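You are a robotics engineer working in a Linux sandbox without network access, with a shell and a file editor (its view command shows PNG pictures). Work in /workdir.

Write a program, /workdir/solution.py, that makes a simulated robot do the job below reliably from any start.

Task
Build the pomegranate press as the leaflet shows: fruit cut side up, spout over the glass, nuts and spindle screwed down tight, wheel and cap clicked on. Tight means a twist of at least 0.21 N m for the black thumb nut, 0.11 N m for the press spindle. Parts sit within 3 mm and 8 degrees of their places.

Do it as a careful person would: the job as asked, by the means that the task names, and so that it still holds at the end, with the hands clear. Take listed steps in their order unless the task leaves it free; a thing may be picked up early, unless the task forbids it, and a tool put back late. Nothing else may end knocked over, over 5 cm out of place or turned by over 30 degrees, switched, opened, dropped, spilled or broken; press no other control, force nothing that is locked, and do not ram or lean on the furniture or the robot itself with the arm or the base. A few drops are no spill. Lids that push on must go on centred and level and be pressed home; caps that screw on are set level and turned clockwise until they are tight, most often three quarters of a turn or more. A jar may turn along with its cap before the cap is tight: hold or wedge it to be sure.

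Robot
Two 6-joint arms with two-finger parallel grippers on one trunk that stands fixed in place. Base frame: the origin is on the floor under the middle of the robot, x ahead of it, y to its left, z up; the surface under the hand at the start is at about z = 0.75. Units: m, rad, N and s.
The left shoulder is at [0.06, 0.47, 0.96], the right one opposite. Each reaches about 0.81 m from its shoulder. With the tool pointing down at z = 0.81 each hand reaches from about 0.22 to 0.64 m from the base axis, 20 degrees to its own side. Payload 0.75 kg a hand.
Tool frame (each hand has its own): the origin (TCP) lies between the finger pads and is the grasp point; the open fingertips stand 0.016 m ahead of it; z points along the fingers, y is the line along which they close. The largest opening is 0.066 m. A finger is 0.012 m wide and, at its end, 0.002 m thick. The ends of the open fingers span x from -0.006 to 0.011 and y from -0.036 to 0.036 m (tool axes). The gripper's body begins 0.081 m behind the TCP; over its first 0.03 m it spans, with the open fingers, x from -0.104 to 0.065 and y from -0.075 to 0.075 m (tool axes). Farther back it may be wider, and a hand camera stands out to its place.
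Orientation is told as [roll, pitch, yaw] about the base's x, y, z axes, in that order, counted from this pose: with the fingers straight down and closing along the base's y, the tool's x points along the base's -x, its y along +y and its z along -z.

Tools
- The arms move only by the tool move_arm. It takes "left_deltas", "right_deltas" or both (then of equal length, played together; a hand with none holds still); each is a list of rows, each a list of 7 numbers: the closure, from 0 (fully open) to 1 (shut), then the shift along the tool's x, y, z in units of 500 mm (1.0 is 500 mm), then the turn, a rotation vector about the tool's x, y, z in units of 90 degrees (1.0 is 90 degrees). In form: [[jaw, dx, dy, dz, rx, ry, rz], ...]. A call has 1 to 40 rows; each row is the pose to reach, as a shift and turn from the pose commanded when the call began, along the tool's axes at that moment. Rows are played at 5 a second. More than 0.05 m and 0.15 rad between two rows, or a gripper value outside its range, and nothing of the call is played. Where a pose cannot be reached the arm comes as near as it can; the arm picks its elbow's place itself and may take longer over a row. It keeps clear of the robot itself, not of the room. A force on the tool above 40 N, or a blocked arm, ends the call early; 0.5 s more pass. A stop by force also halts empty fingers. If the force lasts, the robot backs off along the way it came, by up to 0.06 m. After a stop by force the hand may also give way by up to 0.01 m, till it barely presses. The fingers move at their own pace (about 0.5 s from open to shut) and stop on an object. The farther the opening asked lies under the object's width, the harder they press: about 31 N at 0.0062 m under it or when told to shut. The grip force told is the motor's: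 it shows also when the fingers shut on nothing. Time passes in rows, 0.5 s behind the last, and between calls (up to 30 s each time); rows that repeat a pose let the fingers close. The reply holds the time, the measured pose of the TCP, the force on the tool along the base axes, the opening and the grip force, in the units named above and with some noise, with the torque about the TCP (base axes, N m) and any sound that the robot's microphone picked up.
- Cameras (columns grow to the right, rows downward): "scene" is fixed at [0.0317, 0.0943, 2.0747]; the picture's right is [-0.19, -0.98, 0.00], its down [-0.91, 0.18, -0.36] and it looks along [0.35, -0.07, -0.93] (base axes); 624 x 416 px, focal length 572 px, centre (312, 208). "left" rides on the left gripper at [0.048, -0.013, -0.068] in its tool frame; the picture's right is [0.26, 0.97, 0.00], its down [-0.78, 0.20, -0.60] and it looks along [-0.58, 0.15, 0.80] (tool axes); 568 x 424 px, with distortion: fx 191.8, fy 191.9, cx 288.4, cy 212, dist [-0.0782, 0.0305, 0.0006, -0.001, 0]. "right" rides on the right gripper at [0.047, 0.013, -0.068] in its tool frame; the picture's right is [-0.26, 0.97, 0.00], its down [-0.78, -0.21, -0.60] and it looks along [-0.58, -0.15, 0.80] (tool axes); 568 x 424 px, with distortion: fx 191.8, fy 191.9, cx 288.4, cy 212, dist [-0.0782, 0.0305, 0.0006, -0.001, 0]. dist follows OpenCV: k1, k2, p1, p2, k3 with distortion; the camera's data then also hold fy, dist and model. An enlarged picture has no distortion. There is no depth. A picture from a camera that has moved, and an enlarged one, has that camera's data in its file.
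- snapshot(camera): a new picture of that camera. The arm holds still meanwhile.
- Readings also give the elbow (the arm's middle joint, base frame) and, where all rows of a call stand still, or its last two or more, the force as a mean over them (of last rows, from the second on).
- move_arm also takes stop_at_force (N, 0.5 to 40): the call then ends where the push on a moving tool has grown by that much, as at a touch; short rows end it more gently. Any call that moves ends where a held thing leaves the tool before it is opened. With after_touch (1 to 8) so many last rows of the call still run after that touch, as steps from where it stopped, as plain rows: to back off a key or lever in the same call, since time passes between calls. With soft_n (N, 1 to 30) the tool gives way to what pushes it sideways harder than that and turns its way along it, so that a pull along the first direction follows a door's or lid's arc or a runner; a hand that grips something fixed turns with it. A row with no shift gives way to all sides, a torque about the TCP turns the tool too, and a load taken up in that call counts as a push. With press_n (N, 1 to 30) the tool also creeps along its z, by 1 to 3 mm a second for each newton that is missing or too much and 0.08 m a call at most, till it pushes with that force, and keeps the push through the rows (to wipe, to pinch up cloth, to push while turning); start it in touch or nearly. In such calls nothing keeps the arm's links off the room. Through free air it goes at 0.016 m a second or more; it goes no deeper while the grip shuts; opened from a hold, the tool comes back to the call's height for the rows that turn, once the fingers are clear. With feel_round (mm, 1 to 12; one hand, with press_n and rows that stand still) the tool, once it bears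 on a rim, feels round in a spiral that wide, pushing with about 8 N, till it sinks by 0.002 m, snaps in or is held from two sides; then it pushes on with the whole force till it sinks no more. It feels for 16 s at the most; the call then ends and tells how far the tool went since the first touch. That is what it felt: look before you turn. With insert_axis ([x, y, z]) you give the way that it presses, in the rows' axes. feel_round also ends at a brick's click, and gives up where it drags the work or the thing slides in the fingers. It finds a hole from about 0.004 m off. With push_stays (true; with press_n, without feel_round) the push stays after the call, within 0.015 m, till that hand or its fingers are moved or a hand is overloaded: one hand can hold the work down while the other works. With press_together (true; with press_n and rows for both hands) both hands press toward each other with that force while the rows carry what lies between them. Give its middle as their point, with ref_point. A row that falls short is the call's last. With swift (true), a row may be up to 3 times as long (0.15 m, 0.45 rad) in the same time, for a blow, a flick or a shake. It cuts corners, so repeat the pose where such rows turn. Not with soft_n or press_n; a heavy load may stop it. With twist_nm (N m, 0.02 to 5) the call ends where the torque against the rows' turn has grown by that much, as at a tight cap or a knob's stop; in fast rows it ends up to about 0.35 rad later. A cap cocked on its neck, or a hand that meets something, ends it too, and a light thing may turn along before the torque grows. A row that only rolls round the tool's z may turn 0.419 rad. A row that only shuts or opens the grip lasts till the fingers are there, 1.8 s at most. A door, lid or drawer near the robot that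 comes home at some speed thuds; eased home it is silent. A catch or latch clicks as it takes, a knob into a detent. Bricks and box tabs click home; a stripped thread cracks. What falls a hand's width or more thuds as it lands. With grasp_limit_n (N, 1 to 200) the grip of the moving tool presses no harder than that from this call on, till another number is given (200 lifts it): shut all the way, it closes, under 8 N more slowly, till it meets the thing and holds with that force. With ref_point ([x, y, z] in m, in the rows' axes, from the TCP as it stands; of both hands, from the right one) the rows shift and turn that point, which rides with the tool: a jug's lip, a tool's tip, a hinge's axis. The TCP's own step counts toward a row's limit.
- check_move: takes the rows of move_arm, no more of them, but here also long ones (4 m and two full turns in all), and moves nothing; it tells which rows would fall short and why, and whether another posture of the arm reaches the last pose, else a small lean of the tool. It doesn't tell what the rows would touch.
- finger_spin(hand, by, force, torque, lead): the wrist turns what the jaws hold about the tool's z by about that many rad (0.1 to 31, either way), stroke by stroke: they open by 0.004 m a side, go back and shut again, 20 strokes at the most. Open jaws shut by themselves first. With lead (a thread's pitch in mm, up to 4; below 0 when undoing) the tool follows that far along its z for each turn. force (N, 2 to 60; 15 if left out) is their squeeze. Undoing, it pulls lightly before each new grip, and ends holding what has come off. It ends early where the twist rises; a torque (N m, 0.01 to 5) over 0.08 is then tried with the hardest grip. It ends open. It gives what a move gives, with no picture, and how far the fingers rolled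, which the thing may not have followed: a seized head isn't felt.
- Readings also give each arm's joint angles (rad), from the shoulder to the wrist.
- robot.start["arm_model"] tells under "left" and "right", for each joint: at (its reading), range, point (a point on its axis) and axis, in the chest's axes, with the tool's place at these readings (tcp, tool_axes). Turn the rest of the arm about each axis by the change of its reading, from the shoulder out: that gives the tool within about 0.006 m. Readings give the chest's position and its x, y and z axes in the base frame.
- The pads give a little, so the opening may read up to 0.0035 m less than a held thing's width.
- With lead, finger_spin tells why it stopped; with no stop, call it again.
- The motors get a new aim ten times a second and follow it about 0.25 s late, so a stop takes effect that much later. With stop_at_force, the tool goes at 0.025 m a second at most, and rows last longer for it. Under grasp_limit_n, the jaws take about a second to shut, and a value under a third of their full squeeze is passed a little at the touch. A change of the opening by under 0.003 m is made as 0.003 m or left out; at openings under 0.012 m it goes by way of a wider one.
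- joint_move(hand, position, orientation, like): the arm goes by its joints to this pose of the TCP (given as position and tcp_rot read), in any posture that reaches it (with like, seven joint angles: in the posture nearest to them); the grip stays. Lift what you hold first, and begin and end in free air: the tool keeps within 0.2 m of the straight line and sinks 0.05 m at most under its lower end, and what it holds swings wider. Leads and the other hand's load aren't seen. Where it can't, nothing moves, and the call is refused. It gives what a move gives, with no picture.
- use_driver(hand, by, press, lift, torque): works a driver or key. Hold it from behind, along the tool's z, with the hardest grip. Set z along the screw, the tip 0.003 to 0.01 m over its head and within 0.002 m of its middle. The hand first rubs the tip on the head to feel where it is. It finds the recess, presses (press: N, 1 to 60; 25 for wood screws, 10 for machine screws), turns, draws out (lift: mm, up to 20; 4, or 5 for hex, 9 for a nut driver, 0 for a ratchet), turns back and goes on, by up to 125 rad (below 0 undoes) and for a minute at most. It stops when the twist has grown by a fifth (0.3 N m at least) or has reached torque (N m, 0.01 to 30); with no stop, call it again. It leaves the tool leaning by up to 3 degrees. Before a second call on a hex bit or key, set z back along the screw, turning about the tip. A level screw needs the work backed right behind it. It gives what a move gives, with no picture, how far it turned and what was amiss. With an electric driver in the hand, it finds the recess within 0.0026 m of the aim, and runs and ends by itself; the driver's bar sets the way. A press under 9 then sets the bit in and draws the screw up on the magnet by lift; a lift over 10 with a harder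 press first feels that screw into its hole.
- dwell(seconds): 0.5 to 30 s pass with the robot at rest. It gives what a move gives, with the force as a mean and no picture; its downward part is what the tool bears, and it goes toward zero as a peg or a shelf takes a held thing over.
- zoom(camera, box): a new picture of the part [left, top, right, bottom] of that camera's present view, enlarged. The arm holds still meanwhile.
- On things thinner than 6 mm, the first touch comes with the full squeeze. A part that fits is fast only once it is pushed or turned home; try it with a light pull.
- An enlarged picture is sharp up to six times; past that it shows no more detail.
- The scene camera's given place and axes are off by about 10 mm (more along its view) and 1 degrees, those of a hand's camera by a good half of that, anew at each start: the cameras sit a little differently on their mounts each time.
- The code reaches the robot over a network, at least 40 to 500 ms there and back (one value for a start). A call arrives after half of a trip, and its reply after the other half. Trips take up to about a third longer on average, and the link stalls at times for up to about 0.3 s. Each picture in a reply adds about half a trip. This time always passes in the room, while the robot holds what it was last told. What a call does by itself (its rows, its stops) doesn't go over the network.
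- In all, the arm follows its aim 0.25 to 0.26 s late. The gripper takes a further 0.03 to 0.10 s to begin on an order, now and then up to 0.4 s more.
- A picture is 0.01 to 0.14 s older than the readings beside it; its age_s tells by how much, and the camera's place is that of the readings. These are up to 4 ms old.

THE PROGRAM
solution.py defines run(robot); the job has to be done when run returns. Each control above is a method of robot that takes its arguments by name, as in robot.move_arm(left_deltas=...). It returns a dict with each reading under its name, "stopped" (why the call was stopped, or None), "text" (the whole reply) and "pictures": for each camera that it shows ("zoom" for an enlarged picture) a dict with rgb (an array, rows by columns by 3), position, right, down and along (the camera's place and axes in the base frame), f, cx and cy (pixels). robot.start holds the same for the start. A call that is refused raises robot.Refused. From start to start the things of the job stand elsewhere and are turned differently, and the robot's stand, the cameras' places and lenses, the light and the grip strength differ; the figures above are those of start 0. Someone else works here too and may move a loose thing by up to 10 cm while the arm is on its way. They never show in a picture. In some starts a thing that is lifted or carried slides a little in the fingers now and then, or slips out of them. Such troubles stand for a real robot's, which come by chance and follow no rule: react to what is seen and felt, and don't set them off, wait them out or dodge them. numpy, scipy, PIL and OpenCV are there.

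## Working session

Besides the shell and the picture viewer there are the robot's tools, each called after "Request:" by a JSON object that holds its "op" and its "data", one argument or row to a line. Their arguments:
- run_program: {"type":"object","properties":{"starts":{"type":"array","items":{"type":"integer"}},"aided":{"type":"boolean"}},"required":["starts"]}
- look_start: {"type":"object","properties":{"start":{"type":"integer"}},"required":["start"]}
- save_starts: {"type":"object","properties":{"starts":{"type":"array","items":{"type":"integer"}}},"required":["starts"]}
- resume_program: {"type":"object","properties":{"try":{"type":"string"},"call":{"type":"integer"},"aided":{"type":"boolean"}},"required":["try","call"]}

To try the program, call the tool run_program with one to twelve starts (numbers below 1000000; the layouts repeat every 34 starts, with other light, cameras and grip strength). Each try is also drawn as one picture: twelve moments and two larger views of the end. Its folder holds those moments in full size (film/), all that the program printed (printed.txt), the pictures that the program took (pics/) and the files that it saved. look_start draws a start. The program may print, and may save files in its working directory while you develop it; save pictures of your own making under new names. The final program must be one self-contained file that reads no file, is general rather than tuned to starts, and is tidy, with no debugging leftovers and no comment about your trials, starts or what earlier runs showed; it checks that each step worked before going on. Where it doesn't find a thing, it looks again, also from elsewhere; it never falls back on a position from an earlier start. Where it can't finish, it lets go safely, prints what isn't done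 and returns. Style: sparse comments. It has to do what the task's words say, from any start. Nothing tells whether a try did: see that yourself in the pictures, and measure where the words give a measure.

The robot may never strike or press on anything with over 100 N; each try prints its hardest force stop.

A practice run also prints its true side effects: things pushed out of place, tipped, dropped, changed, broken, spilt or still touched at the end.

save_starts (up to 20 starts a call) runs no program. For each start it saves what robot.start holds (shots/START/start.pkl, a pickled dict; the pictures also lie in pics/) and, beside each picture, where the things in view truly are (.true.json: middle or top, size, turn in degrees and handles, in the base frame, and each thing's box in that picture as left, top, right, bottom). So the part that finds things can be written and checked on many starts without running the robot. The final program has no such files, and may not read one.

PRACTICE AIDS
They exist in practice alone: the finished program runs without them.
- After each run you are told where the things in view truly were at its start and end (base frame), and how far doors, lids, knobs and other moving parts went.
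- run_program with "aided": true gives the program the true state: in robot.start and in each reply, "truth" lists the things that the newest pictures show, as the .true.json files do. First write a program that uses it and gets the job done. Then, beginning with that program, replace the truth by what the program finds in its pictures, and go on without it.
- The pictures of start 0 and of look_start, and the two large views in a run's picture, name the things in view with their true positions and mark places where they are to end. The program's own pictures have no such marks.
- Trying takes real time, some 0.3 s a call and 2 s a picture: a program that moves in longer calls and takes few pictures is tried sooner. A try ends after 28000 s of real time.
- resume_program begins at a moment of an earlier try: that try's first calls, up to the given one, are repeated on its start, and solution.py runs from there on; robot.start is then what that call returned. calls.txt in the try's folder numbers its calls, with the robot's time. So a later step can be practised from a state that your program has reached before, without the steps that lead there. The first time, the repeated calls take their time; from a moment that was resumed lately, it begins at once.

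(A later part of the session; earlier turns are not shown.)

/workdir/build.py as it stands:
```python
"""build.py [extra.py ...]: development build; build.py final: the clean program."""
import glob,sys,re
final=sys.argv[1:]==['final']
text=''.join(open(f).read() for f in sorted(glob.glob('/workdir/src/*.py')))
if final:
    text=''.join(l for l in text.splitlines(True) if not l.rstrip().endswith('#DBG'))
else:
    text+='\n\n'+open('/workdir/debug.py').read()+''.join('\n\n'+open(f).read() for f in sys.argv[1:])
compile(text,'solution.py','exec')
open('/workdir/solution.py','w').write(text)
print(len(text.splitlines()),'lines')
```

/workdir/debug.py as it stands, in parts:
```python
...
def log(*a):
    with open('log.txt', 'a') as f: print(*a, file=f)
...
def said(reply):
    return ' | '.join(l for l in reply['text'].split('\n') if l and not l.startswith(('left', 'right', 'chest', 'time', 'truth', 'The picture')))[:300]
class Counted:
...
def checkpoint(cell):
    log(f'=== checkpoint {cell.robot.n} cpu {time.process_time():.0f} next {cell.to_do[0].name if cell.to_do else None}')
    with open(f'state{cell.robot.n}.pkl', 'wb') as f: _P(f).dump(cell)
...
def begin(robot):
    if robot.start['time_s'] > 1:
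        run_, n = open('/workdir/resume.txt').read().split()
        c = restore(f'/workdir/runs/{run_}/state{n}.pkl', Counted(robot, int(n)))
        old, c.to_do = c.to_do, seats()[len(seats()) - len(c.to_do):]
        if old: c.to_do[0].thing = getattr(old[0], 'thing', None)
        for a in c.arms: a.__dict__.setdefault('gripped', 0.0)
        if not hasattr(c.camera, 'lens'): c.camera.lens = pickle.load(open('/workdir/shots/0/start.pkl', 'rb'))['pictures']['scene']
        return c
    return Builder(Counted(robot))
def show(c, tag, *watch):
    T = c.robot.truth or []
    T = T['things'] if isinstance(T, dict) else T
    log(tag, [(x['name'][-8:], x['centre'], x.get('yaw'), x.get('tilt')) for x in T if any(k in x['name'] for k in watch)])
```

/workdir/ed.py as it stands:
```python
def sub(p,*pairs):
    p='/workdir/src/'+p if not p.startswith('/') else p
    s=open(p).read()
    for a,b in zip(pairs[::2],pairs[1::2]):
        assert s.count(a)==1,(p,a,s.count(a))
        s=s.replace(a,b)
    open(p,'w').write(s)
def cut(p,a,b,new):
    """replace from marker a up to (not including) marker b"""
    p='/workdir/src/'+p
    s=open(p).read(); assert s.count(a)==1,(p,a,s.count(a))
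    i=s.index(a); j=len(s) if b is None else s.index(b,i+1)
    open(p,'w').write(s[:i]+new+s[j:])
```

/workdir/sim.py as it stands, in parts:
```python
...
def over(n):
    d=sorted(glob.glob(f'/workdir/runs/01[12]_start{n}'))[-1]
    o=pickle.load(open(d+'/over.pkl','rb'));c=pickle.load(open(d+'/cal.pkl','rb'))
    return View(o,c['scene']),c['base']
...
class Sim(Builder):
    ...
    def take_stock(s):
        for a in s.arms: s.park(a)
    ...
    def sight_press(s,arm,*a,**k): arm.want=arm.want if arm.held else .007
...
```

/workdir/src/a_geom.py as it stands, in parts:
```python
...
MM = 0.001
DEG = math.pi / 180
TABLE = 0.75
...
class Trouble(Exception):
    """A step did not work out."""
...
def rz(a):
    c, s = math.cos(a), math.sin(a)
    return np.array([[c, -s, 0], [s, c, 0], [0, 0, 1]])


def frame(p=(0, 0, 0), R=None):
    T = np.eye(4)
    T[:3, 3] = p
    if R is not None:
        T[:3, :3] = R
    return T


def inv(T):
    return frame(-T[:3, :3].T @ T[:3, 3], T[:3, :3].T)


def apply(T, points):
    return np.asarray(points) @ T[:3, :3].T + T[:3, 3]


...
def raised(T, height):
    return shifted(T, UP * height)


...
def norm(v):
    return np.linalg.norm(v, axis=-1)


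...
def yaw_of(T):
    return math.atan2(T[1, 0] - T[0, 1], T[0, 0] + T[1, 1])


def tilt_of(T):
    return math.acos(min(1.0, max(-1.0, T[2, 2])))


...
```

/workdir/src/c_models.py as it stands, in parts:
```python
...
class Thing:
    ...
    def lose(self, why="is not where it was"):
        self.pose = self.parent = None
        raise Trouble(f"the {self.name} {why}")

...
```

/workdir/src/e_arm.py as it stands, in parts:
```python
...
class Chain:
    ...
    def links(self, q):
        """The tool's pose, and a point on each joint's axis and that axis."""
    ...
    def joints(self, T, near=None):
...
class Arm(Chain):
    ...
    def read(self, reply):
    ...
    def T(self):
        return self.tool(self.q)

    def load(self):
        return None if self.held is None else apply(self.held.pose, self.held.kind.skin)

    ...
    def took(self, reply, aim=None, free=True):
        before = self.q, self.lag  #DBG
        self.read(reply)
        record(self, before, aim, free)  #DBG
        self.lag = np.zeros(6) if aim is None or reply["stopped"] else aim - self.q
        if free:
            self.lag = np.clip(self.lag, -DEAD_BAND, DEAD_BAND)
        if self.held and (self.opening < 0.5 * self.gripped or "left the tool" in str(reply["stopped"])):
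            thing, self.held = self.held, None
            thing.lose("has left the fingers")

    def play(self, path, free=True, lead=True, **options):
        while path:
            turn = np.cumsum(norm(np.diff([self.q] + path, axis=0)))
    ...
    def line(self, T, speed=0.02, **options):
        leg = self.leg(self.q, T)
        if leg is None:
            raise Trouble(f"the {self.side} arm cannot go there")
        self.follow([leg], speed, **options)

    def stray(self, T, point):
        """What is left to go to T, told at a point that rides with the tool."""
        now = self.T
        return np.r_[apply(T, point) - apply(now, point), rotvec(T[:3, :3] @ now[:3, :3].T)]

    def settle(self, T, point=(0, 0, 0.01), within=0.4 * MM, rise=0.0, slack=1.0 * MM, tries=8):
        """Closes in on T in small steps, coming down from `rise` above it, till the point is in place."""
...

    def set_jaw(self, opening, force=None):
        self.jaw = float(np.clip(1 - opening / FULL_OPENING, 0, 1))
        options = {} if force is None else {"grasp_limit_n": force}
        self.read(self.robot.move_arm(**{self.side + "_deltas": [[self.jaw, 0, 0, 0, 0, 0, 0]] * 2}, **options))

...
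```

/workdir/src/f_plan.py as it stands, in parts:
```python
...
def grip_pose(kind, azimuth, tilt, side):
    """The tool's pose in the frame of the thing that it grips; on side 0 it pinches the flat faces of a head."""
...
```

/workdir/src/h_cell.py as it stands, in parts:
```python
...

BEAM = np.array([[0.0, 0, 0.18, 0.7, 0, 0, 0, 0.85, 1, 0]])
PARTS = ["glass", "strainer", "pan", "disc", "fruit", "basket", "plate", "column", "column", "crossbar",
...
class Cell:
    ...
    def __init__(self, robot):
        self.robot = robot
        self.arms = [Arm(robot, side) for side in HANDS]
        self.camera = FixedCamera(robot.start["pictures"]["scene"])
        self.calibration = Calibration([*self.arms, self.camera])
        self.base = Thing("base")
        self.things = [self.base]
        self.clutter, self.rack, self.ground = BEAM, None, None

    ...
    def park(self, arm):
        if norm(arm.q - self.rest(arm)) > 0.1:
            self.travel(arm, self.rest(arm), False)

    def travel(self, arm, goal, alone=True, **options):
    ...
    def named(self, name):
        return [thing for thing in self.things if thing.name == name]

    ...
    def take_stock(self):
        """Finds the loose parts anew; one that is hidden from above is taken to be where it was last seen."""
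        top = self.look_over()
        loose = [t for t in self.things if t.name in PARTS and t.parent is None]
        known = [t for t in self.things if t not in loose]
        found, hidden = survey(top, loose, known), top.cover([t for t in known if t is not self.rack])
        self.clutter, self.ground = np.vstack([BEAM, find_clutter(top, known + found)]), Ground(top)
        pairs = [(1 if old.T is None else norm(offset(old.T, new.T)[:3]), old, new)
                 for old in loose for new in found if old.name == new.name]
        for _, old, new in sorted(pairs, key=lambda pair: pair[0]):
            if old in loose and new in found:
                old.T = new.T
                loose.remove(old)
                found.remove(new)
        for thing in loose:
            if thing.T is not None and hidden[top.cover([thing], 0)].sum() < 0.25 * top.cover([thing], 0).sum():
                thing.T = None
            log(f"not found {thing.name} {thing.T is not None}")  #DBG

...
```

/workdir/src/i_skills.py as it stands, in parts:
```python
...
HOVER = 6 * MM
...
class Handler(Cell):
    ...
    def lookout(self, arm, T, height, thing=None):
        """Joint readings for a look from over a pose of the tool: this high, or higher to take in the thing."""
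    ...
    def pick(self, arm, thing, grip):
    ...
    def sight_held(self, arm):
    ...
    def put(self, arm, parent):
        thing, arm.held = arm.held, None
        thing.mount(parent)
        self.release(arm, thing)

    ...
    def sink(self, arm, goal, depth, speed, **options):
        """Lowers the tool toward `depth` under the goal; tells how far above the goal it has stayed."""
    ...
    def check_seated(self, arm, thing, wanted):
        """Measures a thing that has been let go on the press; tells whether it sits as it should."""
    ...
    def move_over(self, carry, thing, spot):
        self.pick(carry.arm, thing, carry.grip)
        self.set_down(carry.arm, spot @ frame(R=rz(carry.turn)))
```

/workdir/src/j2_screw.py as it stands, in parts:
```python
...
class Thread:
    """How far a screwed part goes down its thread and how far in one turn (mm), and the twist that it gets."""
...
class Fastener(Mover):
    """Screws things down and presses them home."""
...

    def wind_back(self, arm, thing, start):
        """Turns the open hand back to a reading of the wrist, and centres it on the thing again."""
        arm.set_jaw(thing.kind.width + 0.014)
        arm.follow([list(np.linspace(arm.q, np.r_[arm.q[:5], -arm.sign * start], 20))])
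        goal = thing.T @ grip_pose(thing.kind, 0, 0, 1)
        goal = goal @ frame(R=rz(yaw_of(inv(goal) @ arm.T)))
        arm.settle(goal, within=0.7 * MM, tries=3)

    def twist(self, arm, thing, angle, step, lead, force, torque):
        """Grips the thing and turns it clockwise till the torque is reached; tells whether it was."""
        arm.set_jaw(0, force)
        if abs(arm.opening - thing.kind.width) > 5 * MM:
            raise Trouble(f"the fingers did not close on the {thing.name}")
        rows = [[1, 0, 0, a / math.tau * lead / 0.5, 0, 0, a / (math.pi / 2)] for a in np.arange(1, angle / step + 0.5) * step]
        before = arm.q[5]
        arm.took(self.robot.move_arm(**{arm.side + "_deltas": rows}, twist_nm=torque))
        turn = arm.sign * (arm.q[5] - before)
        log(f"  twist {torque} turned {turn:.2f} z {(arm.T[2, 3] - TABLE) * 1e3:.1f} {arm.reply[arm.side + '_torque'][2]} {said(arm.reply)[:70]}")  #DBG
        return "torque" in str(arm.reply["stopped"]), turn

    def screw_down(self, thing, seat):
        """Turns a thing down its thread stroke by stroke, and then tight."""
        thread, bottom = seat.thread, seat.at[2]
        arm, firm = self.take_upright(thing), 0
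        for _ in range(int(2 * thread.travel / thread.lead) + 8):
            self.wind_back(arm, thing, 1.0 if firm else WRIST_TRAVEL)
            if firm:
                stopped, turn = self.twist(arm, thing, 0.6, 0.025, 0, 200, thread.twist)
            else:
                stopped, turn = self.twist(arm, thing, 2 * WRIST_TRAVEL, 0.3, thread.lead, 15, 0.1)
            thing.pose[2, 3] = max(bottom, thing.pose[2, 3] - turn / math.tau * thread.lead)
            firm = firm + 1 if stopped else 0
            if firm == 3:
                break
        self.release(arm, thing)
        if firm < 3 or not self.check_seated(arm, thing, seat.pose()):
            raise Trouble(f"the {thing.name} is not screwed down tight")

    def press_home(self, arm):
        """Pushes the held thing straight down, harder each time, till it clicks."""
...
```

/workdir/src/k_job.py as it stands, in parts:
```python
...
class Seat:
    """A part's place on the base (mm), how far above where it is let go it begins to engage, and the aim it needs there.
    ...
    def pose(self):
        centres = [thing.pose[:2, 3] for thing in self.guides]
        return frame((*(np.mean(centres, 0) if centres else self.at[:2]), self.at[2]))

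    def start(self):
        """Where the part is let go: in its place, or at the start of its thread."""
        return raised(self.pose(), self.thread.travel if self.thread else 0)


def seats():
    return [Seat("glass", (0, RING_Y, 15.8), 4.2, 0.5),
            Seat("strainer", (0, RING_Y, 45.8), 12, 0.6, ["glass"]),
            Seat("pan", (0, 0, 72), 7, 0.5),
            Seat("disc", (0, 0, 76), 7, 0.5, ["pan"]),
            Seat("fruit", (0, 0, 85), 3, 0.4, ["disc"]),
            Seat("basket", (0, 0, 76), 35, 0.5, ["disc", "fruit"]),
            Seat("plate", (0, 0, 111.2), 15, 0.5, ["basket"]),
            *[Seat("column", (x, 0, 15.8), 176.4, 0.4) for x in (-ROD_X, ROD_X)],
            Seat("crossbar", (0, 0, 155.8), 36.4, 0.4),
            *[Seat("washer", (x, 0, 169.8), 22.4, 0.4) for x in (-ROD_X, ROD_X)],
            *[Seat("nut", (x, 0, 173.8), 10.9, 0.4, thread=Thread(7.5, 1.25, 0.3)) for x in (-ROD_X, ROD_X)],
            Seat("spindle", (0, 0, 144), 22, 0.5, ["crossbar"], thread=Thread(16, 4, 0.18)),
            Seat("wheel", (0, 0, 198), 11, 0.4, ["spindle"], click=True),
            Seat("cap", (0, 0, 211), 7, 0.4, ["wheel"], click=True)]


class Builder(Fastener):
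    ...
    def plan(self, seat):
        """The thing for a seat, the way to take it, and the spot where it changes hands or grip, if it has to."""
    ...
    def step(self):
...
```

```bash
cd /workdir; python - <<'E'
exec(open('/workdir/ed.py').read())
sub('e_arm.py','''    def set_jaw(self''','''    def roll(self, angle, step, lead=0.0, **options):
        """Turns the tool about its own axis, advancing by `lead` a turn; tells how far the wrist has gone."""
        turns = np.linspace(0, angle, math.ceil(abs(angle) / step) + 1)
        rows = [[self.jaw, 0, 0, a / math.tau * lead / 0.5, 0, 0, a / (math.pi / 2)] for a in turns[1:]]
        before, aim = self.q[5], self.q + self.lag
        ahead = self.joints(self.links(aim)[0] @ frame((0, 0, angle / math.tau * lead)), aim)
        aim = np.r_[(aim if ahead is None else ahead)[:5], aim[5] + self.sign * angle]
        self.took(self.robot.move_arm(**{self.side + "_deltas": rows}, **options), aim, False)
        return self.sign * (self.q[5] - before)

    def set_jaw(self''',
'''[[self.jaw, 0, 0, 0, 0, 0, 0]] * 2}''','''[[self.jaw, 0, 0, 0, 0, 0, 0]] * (1 if force is None else 2)}''')
cut('j2_screw.py','    def wind_back','    def screw_down','''    def wind_back(self, arm, thing, start):
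        """Turns the open hand back to a reading of the wrist, and centres it on the thing again."""
        arm.set_jaw(thing.kind.width + 0.012)
        arm.roll(-start - arm.sign * arm.q[5], 0.4)
        goal = thing.T @ grip_pose(thing.kind, 0, 0, 1)
        gap = arm.stray(goal, (0, 0, 0))
        if norm(gap[:2]) > 1.5 * MM or abs(gap[2]) > 2.5 * MM:
            arm.settle(goal @ frame(R=rz(yaw_of(inv(goal) @ arm.T))), within=0.8 * MM, slack=1.5 * MM, tries=3)

    def twist(self, arm, thing, angle, step, lead, force, torque):
        """Grips the thing and turns it clockwise; tells whether the torque was reached, and how far it went."""
        arm.set_jaw(0, force)
        if abs(arm.opening - thing.kind.width) > 5 * MM:
            raise Trouble(f"the fingers did not close on the {thing.name}")
        turn = arm.roll(angle, step, lead, twist_nm=torque)
        log(f"  twist {torque} turned {turn:.2f} z {(arm.T[2, 3] - TABLE) * 1e3:.1f} {arm.reply[arm.side + '_torque'][2]} {said(arm.reply)[:70]}")  #DBG
        return "torque" in str(arm.reply["stopped"]), turn

''')
E
cat > m_exp.py <<'E'
def run(robot):
    c = begin(robot)
    try:
        c.to_do = c.to_do[2:]; seat = c.to_do[0]; seat.guides = c.named('crossbar')
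        c.take_stock()
        thing, way, spot = c.plan(seat)
        if spot is not None:
            c.move_over(way, thing, spot); c.take_stock(); thing, way, spot = c.plan(seat)
        arm = way.arm
        def tell(tag):
            show(c, tag, 'spindle', 'crossbar'); log('   mine', apply(thing.T, (0, 0, .0325)) * 1e3, tilt_of(thing.T) / DEG, thing.T[:3, 2] * 100)
        c.pick(arm, thing, way.grip); tell('picked')
        def tool(height):
            return raised(c.base.T @ seat.pose() @ frame(R=rz(way.turn)), height) @ inv(thing.pose)
        c.travel(arm, c.lookout(arm, tool(0.038 + HOVER), 0.025))
        c.aim(arm, thing, 0.02); tell('before sight')
        checkpoint(c)
        v = c.sight_held(arm); tell('after sight')
        c.sight_press(arm, views=[v]); log('bush', (c.base.T @ seat.pose())[:3, 3] * 1e3)
        arm.line(tool(0.038 + HOVER), 0.012)
        arm.settle(tool(0.0395), thing.pose[:3, 3], within=.5 * MM, rise=HOVER)
        c.aim(arm, thing, 0.02); tell('hover')
        for h in (0.033, 0.028, 0.022, 0.016, 0.010):
            left = c.sink(arm, tool(h), 0, 0.003, stop_at_force=20)
            c.aim(arm, thing, 0.02); tell(f'sunk {h} left {left * 1e3:.1f} F {arm.force} {said(arm.reply)}')
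            if left > 5 * MM: break
        c.put(arm, c.base); c.aim(arm, thing, 0.02); tell('released')
        c.to_do[0].thing = thing
        checkpoint(c)
    except Exception:
        log(traceback.format_exc()[-800:])
E
python build.py m_exp.py
```

```text
2287 lines
```

Request:
{"op": "resume_program", "data": {
  "try": "020_start0",
  "call": 630,
  "aided": true
}}

```text
start 0: the program ran to its end; ended at 983 s after 52 calls; force stops 0; side effects: none; picture: runs/027_start0/film.png
truly, at the start (base frame, m): red press base middle [0.505, 0.005, 0.846], turned -95.0 degrees; small juice glass middle [0.382, 0.265, 0.771], turned 33.0 degrees; small steel strainer middle [0.345, -0.037, 0.761], turned 24.0 degrees; steel juice pan middle [0.503, 0.194, 0.76], turned -165.0 degrees; white drain disc middle [0.73, 0.274, 0.754], turned 107.0 degrees; pomegranate half middle [0.371, 0.162, 0.763], turned 133.0 degrees; perforated press basket middle [0.358, 0.353, 0.775], turned -76.0 degrees; black press plate middle [0.496, 0.364, 0.765], turned 66.0 degrees; red crossbar middle [0.399, -0.231, 0.763], turned -78.0 degrees; press column middle [0.527, -0.154, 0.83], turned -89.0 degrees; brass washer middle [0.474, -0.17, 0.77], turned -89.0 degrees; press column middle [0.528, -0.209, 0.83], turned -89.0 degrees; brass washer middle [0.475, -0.23, 0.77], turned -89.0 degrees; black thumb nut middle [0.609, -0.141, 0.758], turned -152.0 degrees; black thumb nut middle [0.312, -0.152, 0.758], turned 76.0 degrees; press spindle middle [0.618, -0.278, 0.762], turned 153.0 degrees
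truly, at the end (base frame, m): red press base middle [0.344, -0.019, 0.846], turned -93.0 degrees; small steel strainer middle [0.291, -0.016, 0.806], turned 19.0 degrees; steel juice pan middle [0.356, -0.02, 0.832], turned -90.0 degrees; perforated press basket middle [0.373, -0.02, 0.851], turned -74.0 degrees; black press plate middle [0.374, -0.021, 0.877], turned 79.0 degrees; red crossbar middle [0.373, -0.02, 0.919], turned -93.0 degrees; press column middle [0.37, -0.092, 0.836], turned -93.0 degrees; brass washer middle [0.37, -0.092, 0.922], turned -88.0 degrees; press column middle [0.377, 0.052, 0.836], turned -132.0 degrees; brass washer middle [0.377, 0.052, 0.922], turned -109.0 degrees; black thumb nut middle [0.609, -0.141, 0.758], turned -152.0 degrees; black thumb nut middle [0.312, -0.152, 0.758], turned 76.0 degrees; press spindle middle [0.373, -0.02, 0.936], turned 145.0 degrees; black hand wheel middle [0.313, -0.277, 0.76], turned 12.0 degrees; red centre cap middle [0.292, 0.129, 0.757], turned 124.0 degrees; peg board middle [0.502, -0.231, 0.767], turned -88.0 degrees
```

```bash
cd /workdir; ./L 027_start0 100; ls runs/027_start0/k
```

```text
plan spindle [(np.float64(5.0), True)]
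pick spindle right az 195 tilt -85 1
  lying spindle score 0.59 tilt 81 [-4.8  7.4 -6.4 -1.5 -2.9 -3.6]
settle 2 [-0.3 -0.9 -0.  -0.  -0.   0.1]
settle 2 [ 0.4 -0.6 -0.9 -0.3  0.2 -0.1]
settle 1 [ 0.6  0.7  2.4  0.2 -0.4 -0.1]
picked [('crossbar', [0.373, -0.02, 0.919], -93.0, 0), (' spindle', [0.618, -0.278, 0.771], 151.0, 81)]
   mine [ 609.3 -282.2  768.4] 81.28187512297177 [ 86.1 -48.5  15.2]
before sight [('crossbar', [0.373, -0.02, 0.919], -93.0, 0), (' spindle', [0.372, -0.02, 1.0], 147.0, 2)]
   mine [372.2 -24.2 996. ] 0.8997104125556691 [ -1.4   0.7 100. ]
=== checkpoint 661 cpu 4 next spindle
  sight spindle score 0.41 n 155 surprise 8.6 [-1.6 -0.9  1.9 -1.8  3.3  0.2]
after sight [('crossbar', [0.373, -0.02, 0.919], -93.0, 0), (' spindle', [0.372, -0.02, 1.0], 147.0, 2)]
   mine [372.4 -24.1 997.8] 3.2870433682974745 [ 4.3  3.8 99.8]
  sight press score 0.54 n 599 surprise 1.2 [-1.3 -0.7  0.3 -0.3  0.2 -0.1]
bush [370.1 -23.7 894.3]
settle 7 [-1.1 -0.6 -2.7 -0.6  0.2  0.1]
hover [('crossbar', [0.373, -0.02, 0.919], -93.0, 0), (' spindle', [0.371, -0.019, 0.972], 147.0, 3)]
   mine [371.2 -23.  969.3] 0.35080905390414235 [ -0.2  -0.6 100. ]
  sink [ 0.4 -1.4  4.4  0.4 -0.2 -0. ]
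sunk 0.033 left 4.4 F [-0.2  1.2  1.3]  [('crossbar', [0.373, -0.02, 0.919], -93.0, 0), (' spindle', [0.371, -0.021, 0.967], 147.0, 3)]
   mine [370.8 -24.6 964.4] 0.17848344112919876 [ -0.2  -0.3 100. ]
  sink [ 0.6  0.5  5.7  0.6 -0.1 -0. ]
sunk 0.028 left 5.7 F [-0.1  2.1  1.1]  [('crossbar', [0.373, -0.02, 0.919], -93.0, 0), (' spindle', [0.371, -0.019, 0.963], 147.0, 3)]
   mine [371.3 -22.8 960.9] 0.3649204462615196 [ -0.1  -0.6 100. ]
released [('crossbar', [0.373, -0.02, 0.919], -93.0, 0), (' spindle', [0.373, -0.02, 0.936], 145.0, 0)]
   mine [371.3 -22.8 960.9] 0.3649204462615196 [ -0.1  -0.6 100. ]
=== checkpoint 682 cpu 5 next spindle
001_over.pkl
001_over.png
002_spindle.pkl
002_spindle.png
003_spindle.pkl
003_spindle.png
004_press.pkl
004_press.png
```

```bash
cd /workdir; cat mont.py; python -c "
import cv2,numpy as np
a=[cv2.imread(f'runs/027_start0/k/{n}.png') for n in ('002_spindle','003_spindle','004_press')]
cv2.imwrite('v/m.png',np.hstack(a))"
```

```text
import sys
from PIL import Image
def mont(files, out, cols=2, scale=1.0):
    ims=[Image.open(f).convert('RGB') if isinstance(f,str) else Image.fromarray(f) for f in files]
    ims=[i.resize((int(i.width*scale),int(i.height*scale)),Image.LANCZOS) if scale!=1 else i for i in ims]
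    w=max(i.width for i in ims);h=max(i.height for i in ims)
    rows=(len(ims)+cols-1)//cols
    M=Image.new('RGB',(w*cols,h*rows))
    for k,i in enumerate(ims): M.paste(i,((k%cols)*w,(k//cols)*h))
    M.save(out)
if __name__=='__main__':
    mont(sys.argv[4:],sys.argv[1],int(sys.argv[2]),float(sys.argv[3]))
```

View /workdir/v/m.png

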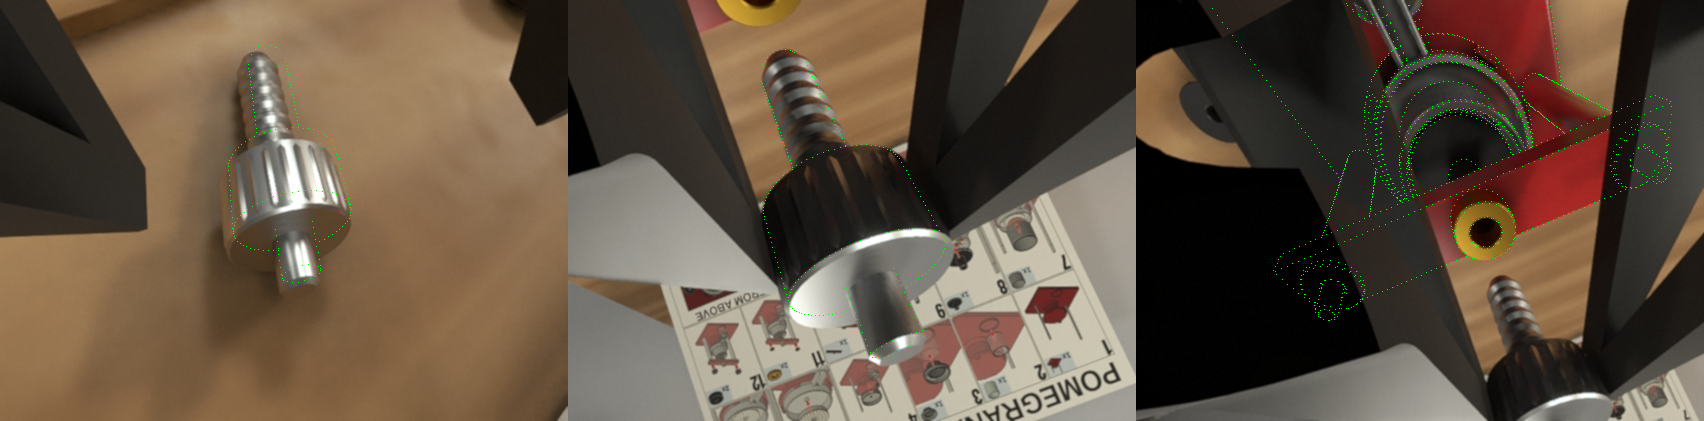

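```bash
cd /workdir; python - <<'E'
exec(open('/workdir/ed.py').read())
sub('k_job.py','Seat("spindle", (0, 0, 144), 22, 0.5, ["crossbar"], thread=Thread(16, 4, 0.18))','Seat("spindle", (0, 0, 144), 28, 0.5, ["crossbar"], thread=Thread(10, 4, 0.18))')
E
cat > m_exp.py <<'E'
def run(robot):
    c = begin(robot)
    try:
        seat = c.to_do[0]; seat.guides = c.named('crossbar'); thing = seat.thing
        thing.pose = seat.start()
        old = Fastener.twist
        def twist(s, arm, thing, *a):
            r = old(s, arm, thing, *a); c.aim(arm, thing, 0.02); show(c, '   ', 'spindle'); return r
        Fastener.twist = twist
        try: c.step()
        except Trouble as e: log('TROUBLE', e); c.to_do.pop(0)
        checkpoint(c)
        for name in ('wheel', 'cap'):
            seat = c.to_do[0]; seat.guides = c.named(seat.over[0])
            c.take_stock()
            thing, way, spot = c.plan(seat)
            if spot is not None:
                c.move_over(way, thing, spot); c.take_stock(); thing, way, spot = c.plan(seat)
            arm = way.arm
            def tell(tag):
                c.aim(arm, thing, 0.02); show(c, tag, 'spindle', 'wheel', 'cap'); log('   mine', thing.T[:3, 3] * 1e3, tilt_of(thing.T) / DEG)
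            c.pick(arm, thing, way.grip); tell('picked')
            def tool(height):
                return raised(c.base.T @ seat.pose() @ frame(R=rz(way.turn)), height) @ inv(thing.pose)
            c.travel(arm, c.lookout(arm, tool(seat.rise + HOVER), 0.025))
            c.sight_press(arm, views=[c.sight_held(arm)])
            arm.line(tool(seat.rise + HOVER), 0.012)
            arm.settle(tool(seat.rise + 1.5 * MM), thing.pose[:3, 3], within=.4 * MM, rise=HOVER); tell('hover')
            c.sink(arm, tool(0), 0.003, 0.003, stop_at_force=20); tell('sunk')
            c.press_home(arm); tell('pressed')
            c.put(arm, c.base); tell('released')
            log(c.check_seated(arm, thing, seat.pose()))
            c.to_do.pop(0)
            checkpoint(c)
    except Exception:
        log(traceback.format_exc()[-800:])
E
python build.py m_exp.py; echo "027_start0 682" > resume.txt
```

```text
2292 lines
```

Request:
{"op": "resume_program", "data": {
  "try": "027_start0",
  "call": 682,
  "aided": true
}}

```text
start 0: the program ran to its end; ended at 990 s after 3 calls; force stops 0; side effects: none; picture: runs/028_start0/film.png
truly, at the start (base frame, m): red press base middle [0.505, 0.005, 0.846], turned -95.0 degrees; small juice glass middle [0.382, 0.265, 0.771], turned 33.0 degrees; small steel strainer middle [0.345, -0.037, 0.761], turned 24.0 degrees; steel juice pan middle [0.503, 0.194, 0.76], turned -165.0 degrees; white drain disc middle [0.73, 0.274, 0.754], turned 107.0 degrees; pomegranate half middle [0.371, 0.162, 0.763], turned 133.0 degrees; perforated press basket middle [0.358, 0.353, 0.775], turned -76.0 degrees; black press plate middle [0.496, 0.364, 0.765], turned 66.0 degrees; red crossbar middle [0.399,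 -0.231, 0.763], turned -78.0 degrees; press column middle [0.527, -0.154, 0.83], turned -89.0 degrees; brass washer middle [0.474, -0.17, 0.77], turned -89.0 degrees; press column middle [0.528, -0.209, 0.83], turned -89.0 degrees; brass washer middle [0.475, -0.23, 0.77], turned -89.0 degrees; black thumb nut middle [0.609, -0.141, 0.758], turned -152.0 degrees; black thumb nut middle [0.312, -0.152, 0.758], turned 76.0 degrees; press spindle middle [0.618, -0.278, 0.762], turned 153.0 degrees
truly, at the end (base frame, m): red press base middle [0.344, -0.019, 0.846], turned -93.0 degrees; small juice glass middle [0.29, -0.017, 0.787], turned 75.0 degrees; small steel strainer middle [0.291, -0.016, 0.806], turned 19.0 degrees; steel juice pan middle [0.356, -0.02, 0.832], turned -90.0 degrees; perforated press basket middle [0.373, -0.02, 0.851], turned -74.0 degrees; black press plate middle [0.374, -0.021, 0.877], turned 79.0 degrees; red crossbar middle [0.373, -0.02, 0.919], turned -93.0 degrees; press column middle [0.37, -0.092, 0.836], turned -93.0 degrees; brass washer middle [0.37, -0.092, 0.922], turned -88.0 degrees; press column middle [0.377, 0.052, 0.836], turned -132.0 degrees; brass washer middle [0.377, 0.052, 0.922], turned -109.0 degrees; black thumb nut middle [0.609, -0.141, 0.758], turned -152.0 degrees; black thumb nut middle [0.312, -0.152, 0.758], turned 76.0 degrees; press spindle middle [0.373, -0.02, 0.936], turned 145.0 degrees; black hand wheel middle [0.313, -0.277, 0.76], turned 12.0 degrees; red centre cap middle [0.292, 0.129, 0.757], turned 124.0 degrees
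```

```bash
cd /workdir; ./L 028_start0 100; ls runs/028_start0/k/*.png
```

```text
~~~~~^^^^^^^^^^^^^^^^^^^^^^^^^^^^
  File "solution.py", line 1504, in travel
    arm.follow(legs)
    ~~~~~~~~~~^^^^^^
  File "solution.py", line 907, in follow
    self.play(path + path[-1:], **options)
    ~~~~~~~~~^^^^^^^^^^^^^^^^^^^^^^^^^^^^^
  File "solution.py", line 880, in play
    self.took(self.robot.move_arm(**{self.side + "_deltas": rows}, **options), aim, free)
              ~~~~~~~~~~~~~~~~~~~^^^^^^^^^^^^^^^^^^^^^^^^^^^^^^^^^^^^^^^^^^^^
  File "solution.py", line 2226, in call
           ~~~~~~~~~~~~^^
Refused: row 1 steps farther than a row can; nothing moved
ls: cannot access 'runs/028_start0/k/*.png': No such file or directory
```

```bash
cd /workdir; head -5 runs/028_start0/log.txt | cut -c1-400; python - <<'E'
import pickle,numpy as np
np.set_printoptions(precision=3,suppress=True,linewidth=200)
f=open('/workdir/runs/028_start0/moves.pkl','rb')
try:
    while 1:
        r=pickle.load(f); print(r[0],'q0',r[1],'aim',r[3],'q',r[4])
except EOFError: pass
E
```

```text
    right [ 144.5 -366.2 1005.4] w 65.7 F [ 1.7  4.7 -1.3] 
    right [  63.9 -423.9 1013.1] w 65.7 F [2.2 2.5 1.1] 
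~~~~~^^^^^^^^^^^^^^^^^^^^^^^^^^^^
  File "solution.py", line 1504, in travel
    arm.follow(legs)
right q0 [ 1.373  0.751  1.214 -1.49   1.612 -1.146] aim [ 1.216 -0.128  2.206 -0.231  1.943 -0.214] q [ 1.219 -0.136  2.202 -0.237  1.945 -0.22 ]
right q0 [ 1.219 -0.136  2.202 -0.237  1.945 -0.22 ] aim [-0.171 -0.91   2.356 -0.032  1.952 -0.052] q [ 0.841 -0.736  2.448  0.149  1.934  0.281]
```

```bash
cd /workdir; cp m_exp.py m_exp2.py; cat > m_exp.py <<'E'
def run(robot):
    c = begin(robot); arm = c.arms[1]
    try: c.park(arm)
    except Exception as e: log(repr(e), arm.reply['text'][-900:], arm.lag)
    for rows in ([[0, 0, 0, 0, 0, 0, 0]] * 2, [[0, 0, 0, -0.04, 0, 0, 0]] * 2):
        r = c.robot.move_arm(right_deltas=rows); arm.read(r); log(r['text'][:300], arm.q.round(2).tolist())
E
python build.py m_exp.py
```

```text
2262 lines
```

Request:
{"op": "resume_program", "data": {
  "try": "027_start0",
  "call": 682
}}

```text
start 0: the program ran to its end; ended at 992 s after 5 calls; force stops 0; side effects: none; picture: runs/029_start0/film.png
truly, at the start (base frame, m): red press base middle [0.505, 0.005, 0.846], turned -95.0 degrees; small juice glass middle [0.382, 0.265, 0.771], turned 33.0 degrees; small steel strainer middle [0.345, -0.037, 0.761], turned 24.0 degrees; steel juice pan middle [0.503, 0.194, 0.76], turned -165.0 degrees; white drain disc middle [0.73, 0.274, 0.754], turned 107.0 degrees; pomegranate half middle [0.371, 0.162, 0.763], turned 133.0 degrees; perforated press basket middle [0.358, 0.353, 0.775], turned -76.0 degrees; black press plate middle [0.496, 0.364, 0.765], turned 66.0 degrees; red crossbar middle [0.399, -0.231, 0.763], turned -78.0 degrees; press column middle [0.527, -0.154, 0.83], turned -89.0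 degrees; brass washer middle [0.474, -0.17, 0.77], turned -89.0 degrees; press column middle [0.528, -0.209, 0.83], turned -89.0 degrees; brass washer middle [0.475, -0.23, 0.77], turned -89.0 degrees; black thumb nut middle [0.609, -0.141, 0.758], turned -152.0 degrees; black thumb nut middle [0.312, -0.152, 0.758], turned 76.0 degrees; press spindle middle [0.618, -0.278, 0.762], turned 153.0 degrees
truly, at the end (base frame, m): red press base middle [0.344, -0.019, 0.846], turned -93.0 degrees; small juice glass middle [0.29, -0.017, 0.787], turned 75.0 degrees; small steel strainer middle [0.291, -0.016, 0.806], turned 19.0 degrees; steel juice pan middle [0.356, -0.02, 0.832], turned -90.0 degrees; perforated press basket middle [0.373, -0.02, 0.851], turned -74.0 degrees; black press plate middle [0.374, -0.021, 0.877], turned 79.0 degrees; red crossbar middle [0.373, -0.02, 0.919], turned -93.0 degrees; press column middle [0.37, -0.092, 0.836], turned -93.0 degrees; brass washer middle [0.37, -0.092, 0.922], turned -88.0 degrees; press column middle [0.377, 0.052, 0.836], turned -132.0 degrees; brass washer middle [0.377, 0.052, 0.922], turned -109.0 degrees; black thumb nut middle [0.609, -0.141, 0.758], turned -152.0 degrees; black thumb nut middle [0.312, -0.152, 0.758], turned 76.0 degrees; press spindle middle [0.373, -0.02, 0.936], turned 145.0 degrees; black hand wheel middle [0.313, -0.277, 0.76], turned 12.0 degrees; red centre cap middle [0.292, 0.129, 0.757], turned 124.0 degrees
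```

```bash
cd /workdir; cat runs/029_start0/log.txt | cut -c1-500
```

```text
    right [ 144.8 -366.  1004.9] w 65.7 F [ 1.2  4.5 -0.5] 
    right [  64.  -423.7 1013. ] w 65.7 F [2.  3.3 0.8] 
Refused('row 1 steps farther than a row can; nothing moved') 0.1518, 0.6182, 1.0774]
left_tcp_rot: [-0.034, 0.016, 0.983]
left_contact_force: [-0.6, -0.8, -1.6]
left_torque: [0.09, -0.1, -0.01]
left_grip_width: 0.0654
left_grasp_force: 0.1
left_joint angles: [-1.054, -0.599, 0.0, 2.051, 0.033, 1.709, -0.068]
left_elbow: [0.001, 0.3659, 1.2411]
right_position: [0.0686, -0.4187, 1.0075]
right_tcp_rot: [0.009, 0.524, 0.58]
right_contact_force: [2.0, 3.3, 0.8]
right_torque: [0.1, -0.17, -0.02]
right_grip_width: 0.0657
right_grasp_force: 0.0
right_joint angles: [0.843, -0.735, 0.0, 2.447, 0.148, 1.934, 0.281]
right_elbow: [-0.0441, -0.587, 1.222]
right hand out of reach, approached as far as the arm can: row 11 (row 11: the arm would meet the robot's body; short by 0.008 m and 0.14 rad)
right joints allow a turn about the tool's z of: [0.0, -0.873]
chest position: [0.0001, -0.0001, 0.9599]
chest axes: [[1.0, 0.0, 0.0], [0.0, 1.0, 0.0], [0.0, 0.0, 1.0]] [-0. -0. -0. -0.  0. -0.]
    right [  64.  -423.8 1013. ] w 65.7 F [2.  2.8 1.2] 
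time_s: 991.1
left_position: [0.1518, 0.6182, 1.0774]
left_tcp_rot: [-0.034, 0.016, 0.983]
left_contact_force: [-0.7, 0.0, -1.0]
left_mean force: [-0.69, -0.51, -1.21]
left_torque: [0.1, -0.11, -0.02]
left_grip_width: 0.0654
left_grasp_force: 0.0
left_joint angles: [-1.054, -0.599, 0.0, 2.051, 0.033 [0.84, -0.74, 2.45, 0.15, 1.93, 0.29]
    right [  68.7 -420.6 1027.9] w 65.7 F [-2.7 -2.  -2.2] 
time_s: 992.0
left_position: [0.1518, 0.6182, 1.0774]
left_tcp_rot: [-0.034, 0.016, 0.983]
left_contact_force: [-1.1, 0.5, -1.9]
left_torque: [0.13, -0.12, -0.01]
left_grip_width: 0.0654
left_grasp_force: 0.2
left_joint angles: [-1.054, -0.599, 0.0, 2.051, 0.033, 1.709, -0.068]
left_elbow: [0.001, 0 [0.83, -0.72, 2.39, 0.15, 1.98, 0.28]
```

```bash
cd /workdir; python - <<'E'
exec(open('/workdir/ed.py').read())
sub('h_cell.py','BEAM = np.array([[0.0, 0, 0.18, 0.7, 0, 0, 0, 0.85, 1, 0]])',
'TRUNK = np.array([[0, 0, 0.18, 0.7, 0, 0, 0, 0.85, 1, 0]] + [[0.06, y, 0, 0, 0.1, 0, 0, 1.04, 1, 0] for y in (-0.47, 0.47)])',
'self.clutter, self.rack, self.ground = BEAM,','self.clutter, self.rack, self.ground = TRUNK,','np.vstack([BEAM, find','np.vstack([TRUNK, find')
sub('e_arm.py','''        self.lag = np.zeros(6) if aim is None or reply["stopped"] else aim - self.q
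''','''        short = f"{self.side} hand out of reach" in reply["text"]
        self.lag = np.zeros(6) if aim is None or short or reply["stopped"] else aim - self.q
''','''            thing.lose("has left the fingers")
''','''            thing.lose("has left the fingers")
        if aim is not None and not reply["stopped"] and np.abs(aim - self.q).max() > 0.15 and (short or free):
            raise Trouble(f"the {self.side} arm has fallen short of its way")
''')
sub('/workdir/debug.py',"        for a in c.arms:","        c.clutter = np.vstack([TRUNK, c.clutter])\n        for a in c.arms:",
"if l and not l.startswith(","if 'out of reach' in l or l and not l.startswith(")
E
python build.py m_exp2.py
```

```text
2296 lines
```

Request:
{"op": "resume_program", "data": {
  "try": "027_start0",
  "call": 682,
  "aided": true
}}

```text
start 0: the program ran to its end; ended at 1272 s after 214 calls; force stops 0; side effects: none; picture: runs/030_start0/film.png
truly, at the start (base frame, m): red press base middle [0.505, 0.005, 0.846], turned -95.0 degrees; small juice glass middle [0.382, 0.265, 0.771], turned 33.0 degrees; small steel strainer middle [0.345, -0.037, 0.761], turned 24.0 degrees; steel juice pan middle [0.503, 0.194, 0.76], turned -165.0 degrees; white drain disc middle [0.73, 0.274, 0.754], turned 107.0 degrees; pomegranate half middle [0.371, 0.162, 0.763], turned 133.0 degrees; perforated press basket middle [0.358, 0.353, 0.775], turned -76.0 degrees; black press plate middle [0.496, 0.364, 0.765], turned 66.0 degrees; red crossbar middle [0.399, -0.231, 0.763], turned -78.0 degrees; press column middle [0.527, -0.154, 0.83], turned -89.0 degrees; brass washer middle [0.474, -0.17, 0.77], turned -89.0 degrees; press column middle [0.528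, -0.209, 0.83], turned -89.0 degrees; brass washer middle [0.475, -0.23, 0.77], turned -89.0 degrees; black thumb nut middle [0.609, -0.141, 0.758], turned -152.0 degrees; black thumb nut middle [0.312, -0.152, 0.758], turned 76.0 degrees; press spindle middle [0.618, -0.278, 0.762], turned 153.0 degrees
truly, at the end (base frame, m): red press base middle [0.344, -0.019, 0.846], turned -93.0 degrees; small juice glass middle [0.29, -0.017, 0.787], turned 75.0 degrees; small steel strainer middle [0.291, -0.016, 0.806], turned 19.0 degrees; steel juice pan middle [0.356, -0.02, 0.832], turned -90.0 degrees; perforated press basket middle [0.373, -0.02, 0.851], turned -74.0 degrees; black press plate middle [0.374, -0.021, 0.877], turned 79.0 degrees; red crossbar middle [0.372, -0.02, 0.919], turned -93.0 degrees; black thumb nut middle [0.609, -0.141, 0.758], turned -152.0 degrees; black thumb nut middle [0.312, -0.152, 0.758], turned 76.0 degrees; press spindle middle [0.372, -0.02, 0.926], turned 160.0 degrees; black hand wheel middle [0.358, 0.156, 0.76], turned 6.0 degrees; red centre cap middle [0.374, -0.02, 0.956], turned 43.0 degrees; peg board middle [0.502, -0.231, 0.767], turned -88.0 degrees; press leaflet middle [0.8, -0.067, 0.883], turned -92.0 degrees
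```

```bash
cd /workdir; ./L 030_start0 100; ls runs/030_start0/k/*.png
```

```text
  sight spindle score 0.63 n 171 surprise 1.0 [ 2.1  1.4 -0.7  0.8 -1.   0. ]
settle 2 [-0.1  1.   1.5  0.  -0.1 -0. ]
settle 1 [-0.4  0.3  0.1  0.1 -0.   0.1]
  twist 0.1 turned 5.39 z 211.1 0.02 
    [(' spindle', [0.373, -0.019, 0.934], -162.0, 0)]
settle 2 [-0.4  0.4 -0.8 -0.3  0.1  0.1]
  twist 0.1 turned 5.39 z 205.6 0.04 
    [(' spindle', [0.373, -0.019, 0.933], -112.0, 0)]
  twist 0.1 turned 5.39 z 202.5 0.05 
    [(' spindle', [0.373, -0.019, 0.931], -62.0, 0)]
  twist 0.1 turned 5.39 z 198.7 0.05 
    [(' spindle', [0.373, -0.019, 0.93], -10.0, 0)]
settle 2 [ 0.4  0.4  0.9  0.3 -0.2 -0.2]
  twist 0.1 turned 5.39 z 198.6 0.02 
    [(' spindle', [0.373, -0.02, 0.929], 43.0, 0)]
settle 2 [-0.  -0.5 -0.6 -0.  -0.  -0.2]
  twist 0.1 turned 5.39 z 198.6 0.01 
    [(' spindle', [0.373, -0.02, 0.927], 93.0, 0)]
  twist 0.1 turned 1.40 z 198.5 0.0 stopped in row 7 (right hand): the torque grew by the amount asked; th
    [(' spindle', [0.373, -0.019, 0.927], -5.0, 1)]
settle 2 [ 0.4  0.2 -1.8  0.  -0.1 -0.1]
  twist 0.18 turned 0.60 z 202.2 0.06 
    [(' spindle', [0.373, -0.02, 0.927], -41.0, 0)]
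  twist 0.1 turned 2.90 z 203.1 -0.08 stopped in row 12 (right hand): the torque grew by the amount asked; t
    [(' spindle', [0.373, -0.019, 0.926], 166.0, 0)]
settle 2 [ 0.8  1.3  7.6  0.7 -0.5 -0.1]
  twist 0.18 turned 0.17 z 193.2 0.0 stopped in row 9 (right hand): the torque grew by the amount asked; th
    [(' spindle', [0.373, -0.021, 0.926], 160.0, 0)]
settle 2 [ 0.4 -0.2  3.   0.4 -0.3  0.3]
  twist 0.18 turned 0.15 z 200.4 -0.01 stopped in row 8 (right hand): the torque grew by the amount asked; th
    [(' spindle', [0.373, -0.021, 0.928], 159.0, 2)]
  sight press score 0.55 n 853 surprise 0.8 [ 1.4  0.8  0.4  0.1 -0.   0.1]
  sight spindle score 0.72 n 141 surprise 2.7 [ 1.6  1.8 -1.7  1.4 -1.4 -0. ]
seated spindle [-1.9  1.5 -1.7] tilt 2.0
TROUBLE the spindle is not screwed down tight
=== checkpoint 784 cpu 2 next wheel
plan wheel [(np.float64(0.5), True)]
pick wheel right az 345 tilt -12 1
  sight wheel score 0.73 n 455 surprise 0.8 [-3.  -0.4  0.9 -0.   0.   0. ]
settle 2 [ 0.9  0.7  4.1  0.  -0.   0. ]
settle 2 [-0.9 -0.4 -0.3  0.1 -0.2  0.1]
picked [(' spindle', [0.373, -0.021, 0.926], 160.0, 0), ('nd wheel', [0.314, -0.276, 0.771], 13.0, 0), ('ntre cap', [0.292, 0.129, 0.757], 124.0, 0)]
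   mine [ 305.  -279.5  761.8] 0.22257937558882368
  sight wheel score 0.72 n 463 surprise 0.8 [ 0.5 -1.2  0.2 -0.3 -0.  -0. ]
  sight press score 0.62 n 471 surprise 0.6 [-0.6  0.4  0.2  0.2  0.1 -0.2]
settle 7 [-0.1 -0.7  0.6 -0.2  0.1  0.3]
hover [(' spindle', [0.373, -0.021, 0.926], 160.0, 0), ('nd wheel', [0.375, -0.018, 0.969], -36.0, 0), ('ntre cap', [0.292, 0.129, 0.757], 124.0, 0)]
   mine [372.2 -21.1 960.1] 0.48326651399084536
  sink [ 0.3  0.8 11.8  1.4 -1.  -0.2]
sunk [(' spindle', [0.373, -0.021, 0.926], 160.0, 0), ('nd wheel', [0.375, -0.018, 0.969], -36.0, 2), ('ntre cap', [0.292, 0.129, 0.757], 124.0, 0)]
   mine [372.7 -20.5 959.8] 1.8628817649929512
  press 12 z 210.1 [ 1.9  1.8 12.9] 
  press 20 z 208.5 [ 0.1 -0.7 23. ] 
  press 28 z 149.3 [-2.8 -0.1 15.6] 
pressed [(' spindle', [0.374, -0.02, 0.926], 160.0, 0), ('nd wheel', [0.369, -0.011, 0.963], -22.0, 54), ('ntre cap', [0.292, 0.129, 0.757], 124.0, 0)]
   mine [369.8 -13.9 899.4] 2.4645436323905825
released [(' spindle', [0.374, -0.02, 0.926], 160.0, 0), ('nd wheel', [0.358, 0.156, 0.76], 6.0, 180), ('ntre cap', [0.292, 0.129, 0.757], 124.0, 0)]
   mine [369.8 -13.9 899.4] 2.4645436323905825
  sight press score 0.56 n 147 surprise 2.2 [ 0.9 -2.6 -0.9 -0.3 -0.2  0.1]
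  sight wheel score 0.07 n 505 surprise 1.4 [ 1.7 -0.1 -1.6 -0.   0.3  0. ]
seated wheel [-0.1  1.7 -1.6] tilt 0.3
False
=== checkpoint 841 cpu 6 next cap
plan cap [(np.float64(3.4), True)]
pick cap left az 240 tilt -22 1
  sight cap score 0.85 n 157 surprise 7.1 [-0.3  2.6  3.3  0.4 -0.1  0. ]
settle 1 [-0.1 -0.8  0.6 -0.4 -0.1 -0.4]
settle 2 [ 0.4 -0.3  1.9 -0.3 -0.2  0. ]
picked [(' spindle', [0.374, -0.02, 0.926], 160.0, 0), ('nd wheel', [0.358, 0.156, 0.76], 6.0, 180), ('ntre cap', [0.292, 0.128, 0.769], 124.0, 1)]
   mine [291.9 128.6 764.3] 0.40680586146332726
  sight cap score 0.82 n 152 surprise 1.3 [-0.4  0.5  0.2 -0.7 -0.5  0.2]
  sight press score 0.48 n 1318 surprise 3.7 [ 0.7  3.4  0.3  0.  -0.3  0.2]
settle 7 [-0.4  0.9 -0.9  0.1  0.1 -0. ]
hover [(' spindle', [0.374, -0.02, 0.926], 160.0, 0), ('nd wheel', [0.358, 0.156, 0.76], 6.0, 180), ('ntre cap', [0.377, -0.019, 0.973], 45.0, 0)]
   mine [374.7 -21.2 969.7] 0.3829648858974282
  sink [ 0.1 -1.1  0.  -0.4 -0.3 -0. ]
sunk [(' spindle', [0.374, -0.02, 0.926], 160.0, 0), ('nd wheel', [0.358, 0.156, 0.76], 6.0, 180), ('ntre cap', [0.376, -0.02, 0.965], 45.0, 0)]
   mine [374.5 -21.4 961.4] 0.619981847096292
  press 12 z 203.8 [ 0.7 -1.  12.6] 
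  press 20 z 200.2 [-1.6  2.  22.4] 
  press 28 z 197.9 [-5.5  9.3 30.8] 
pressed [(' spindle', [0.375, -0.021, 0.927], 160.0, 8), ('nd wheel', [0.358, 0.156, 0.76], 6.0, 180), ('ntre cap', [0.38, -0.022, 0.957], 46.0, 14)]
   mine [381.1 -25.8 947.8] 5.12338209137086
released [(' spindle', [0.372, -0.02, 0.926], 160.0, 0), ('nd wheel', [0.358, 0.156, 0.76], 6.0, 180), ('ntre cap', [0.374, -0.02, 0.956], 43.0, 0)]
   mine [381.1 -25.8 947.8] 5.12338209137086
  sight press score 0.48 n 442 surprise 2.7 [-0.1 -0.1  0.3 -0.1 -0.6 -0. ]
  sight cap score 0.37 n 199 surprise 6.7 [ 0.5 -0.7 -0.5 -3.3  2.  -0. ]
seated cap [ 0.7  0.5 -0.5] tilt 3.8
True
=== checkpoint 896 cpu 11 next None
runs/030_start0/k/001_over.png
runs/030_start0/k/002_spindle.png
runs/030_start0/k/003_press.png
runs/030_start0/k/004_spindle.png
runs/030_start0/k/005_over.png
runs/030_start0/k/006_wheel.png
runs/030_start0/k/007_wheel.png
runs/030_start0/k/008_press.png
runs/030_start0/k/009_press.png
runs/030_start0/k/010_wheel.png
runs/030_start0/k/011_over.png
runs/030_start0/k/012_cap.png
runs/030_start0/k/013_cap.png
runs/030_start0/k/014_press.png
runs/030_start0/k/015_press.png
runs/030_start0/k/016_cap.png
```

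```bash
cd /workdir; python mont.py v/m.png 3 1 runs/030_start0/k/{002_spindle,004_spindle,007_wheel,008_press,013_cap,016_cap}.png
```

```text
(no output)
```

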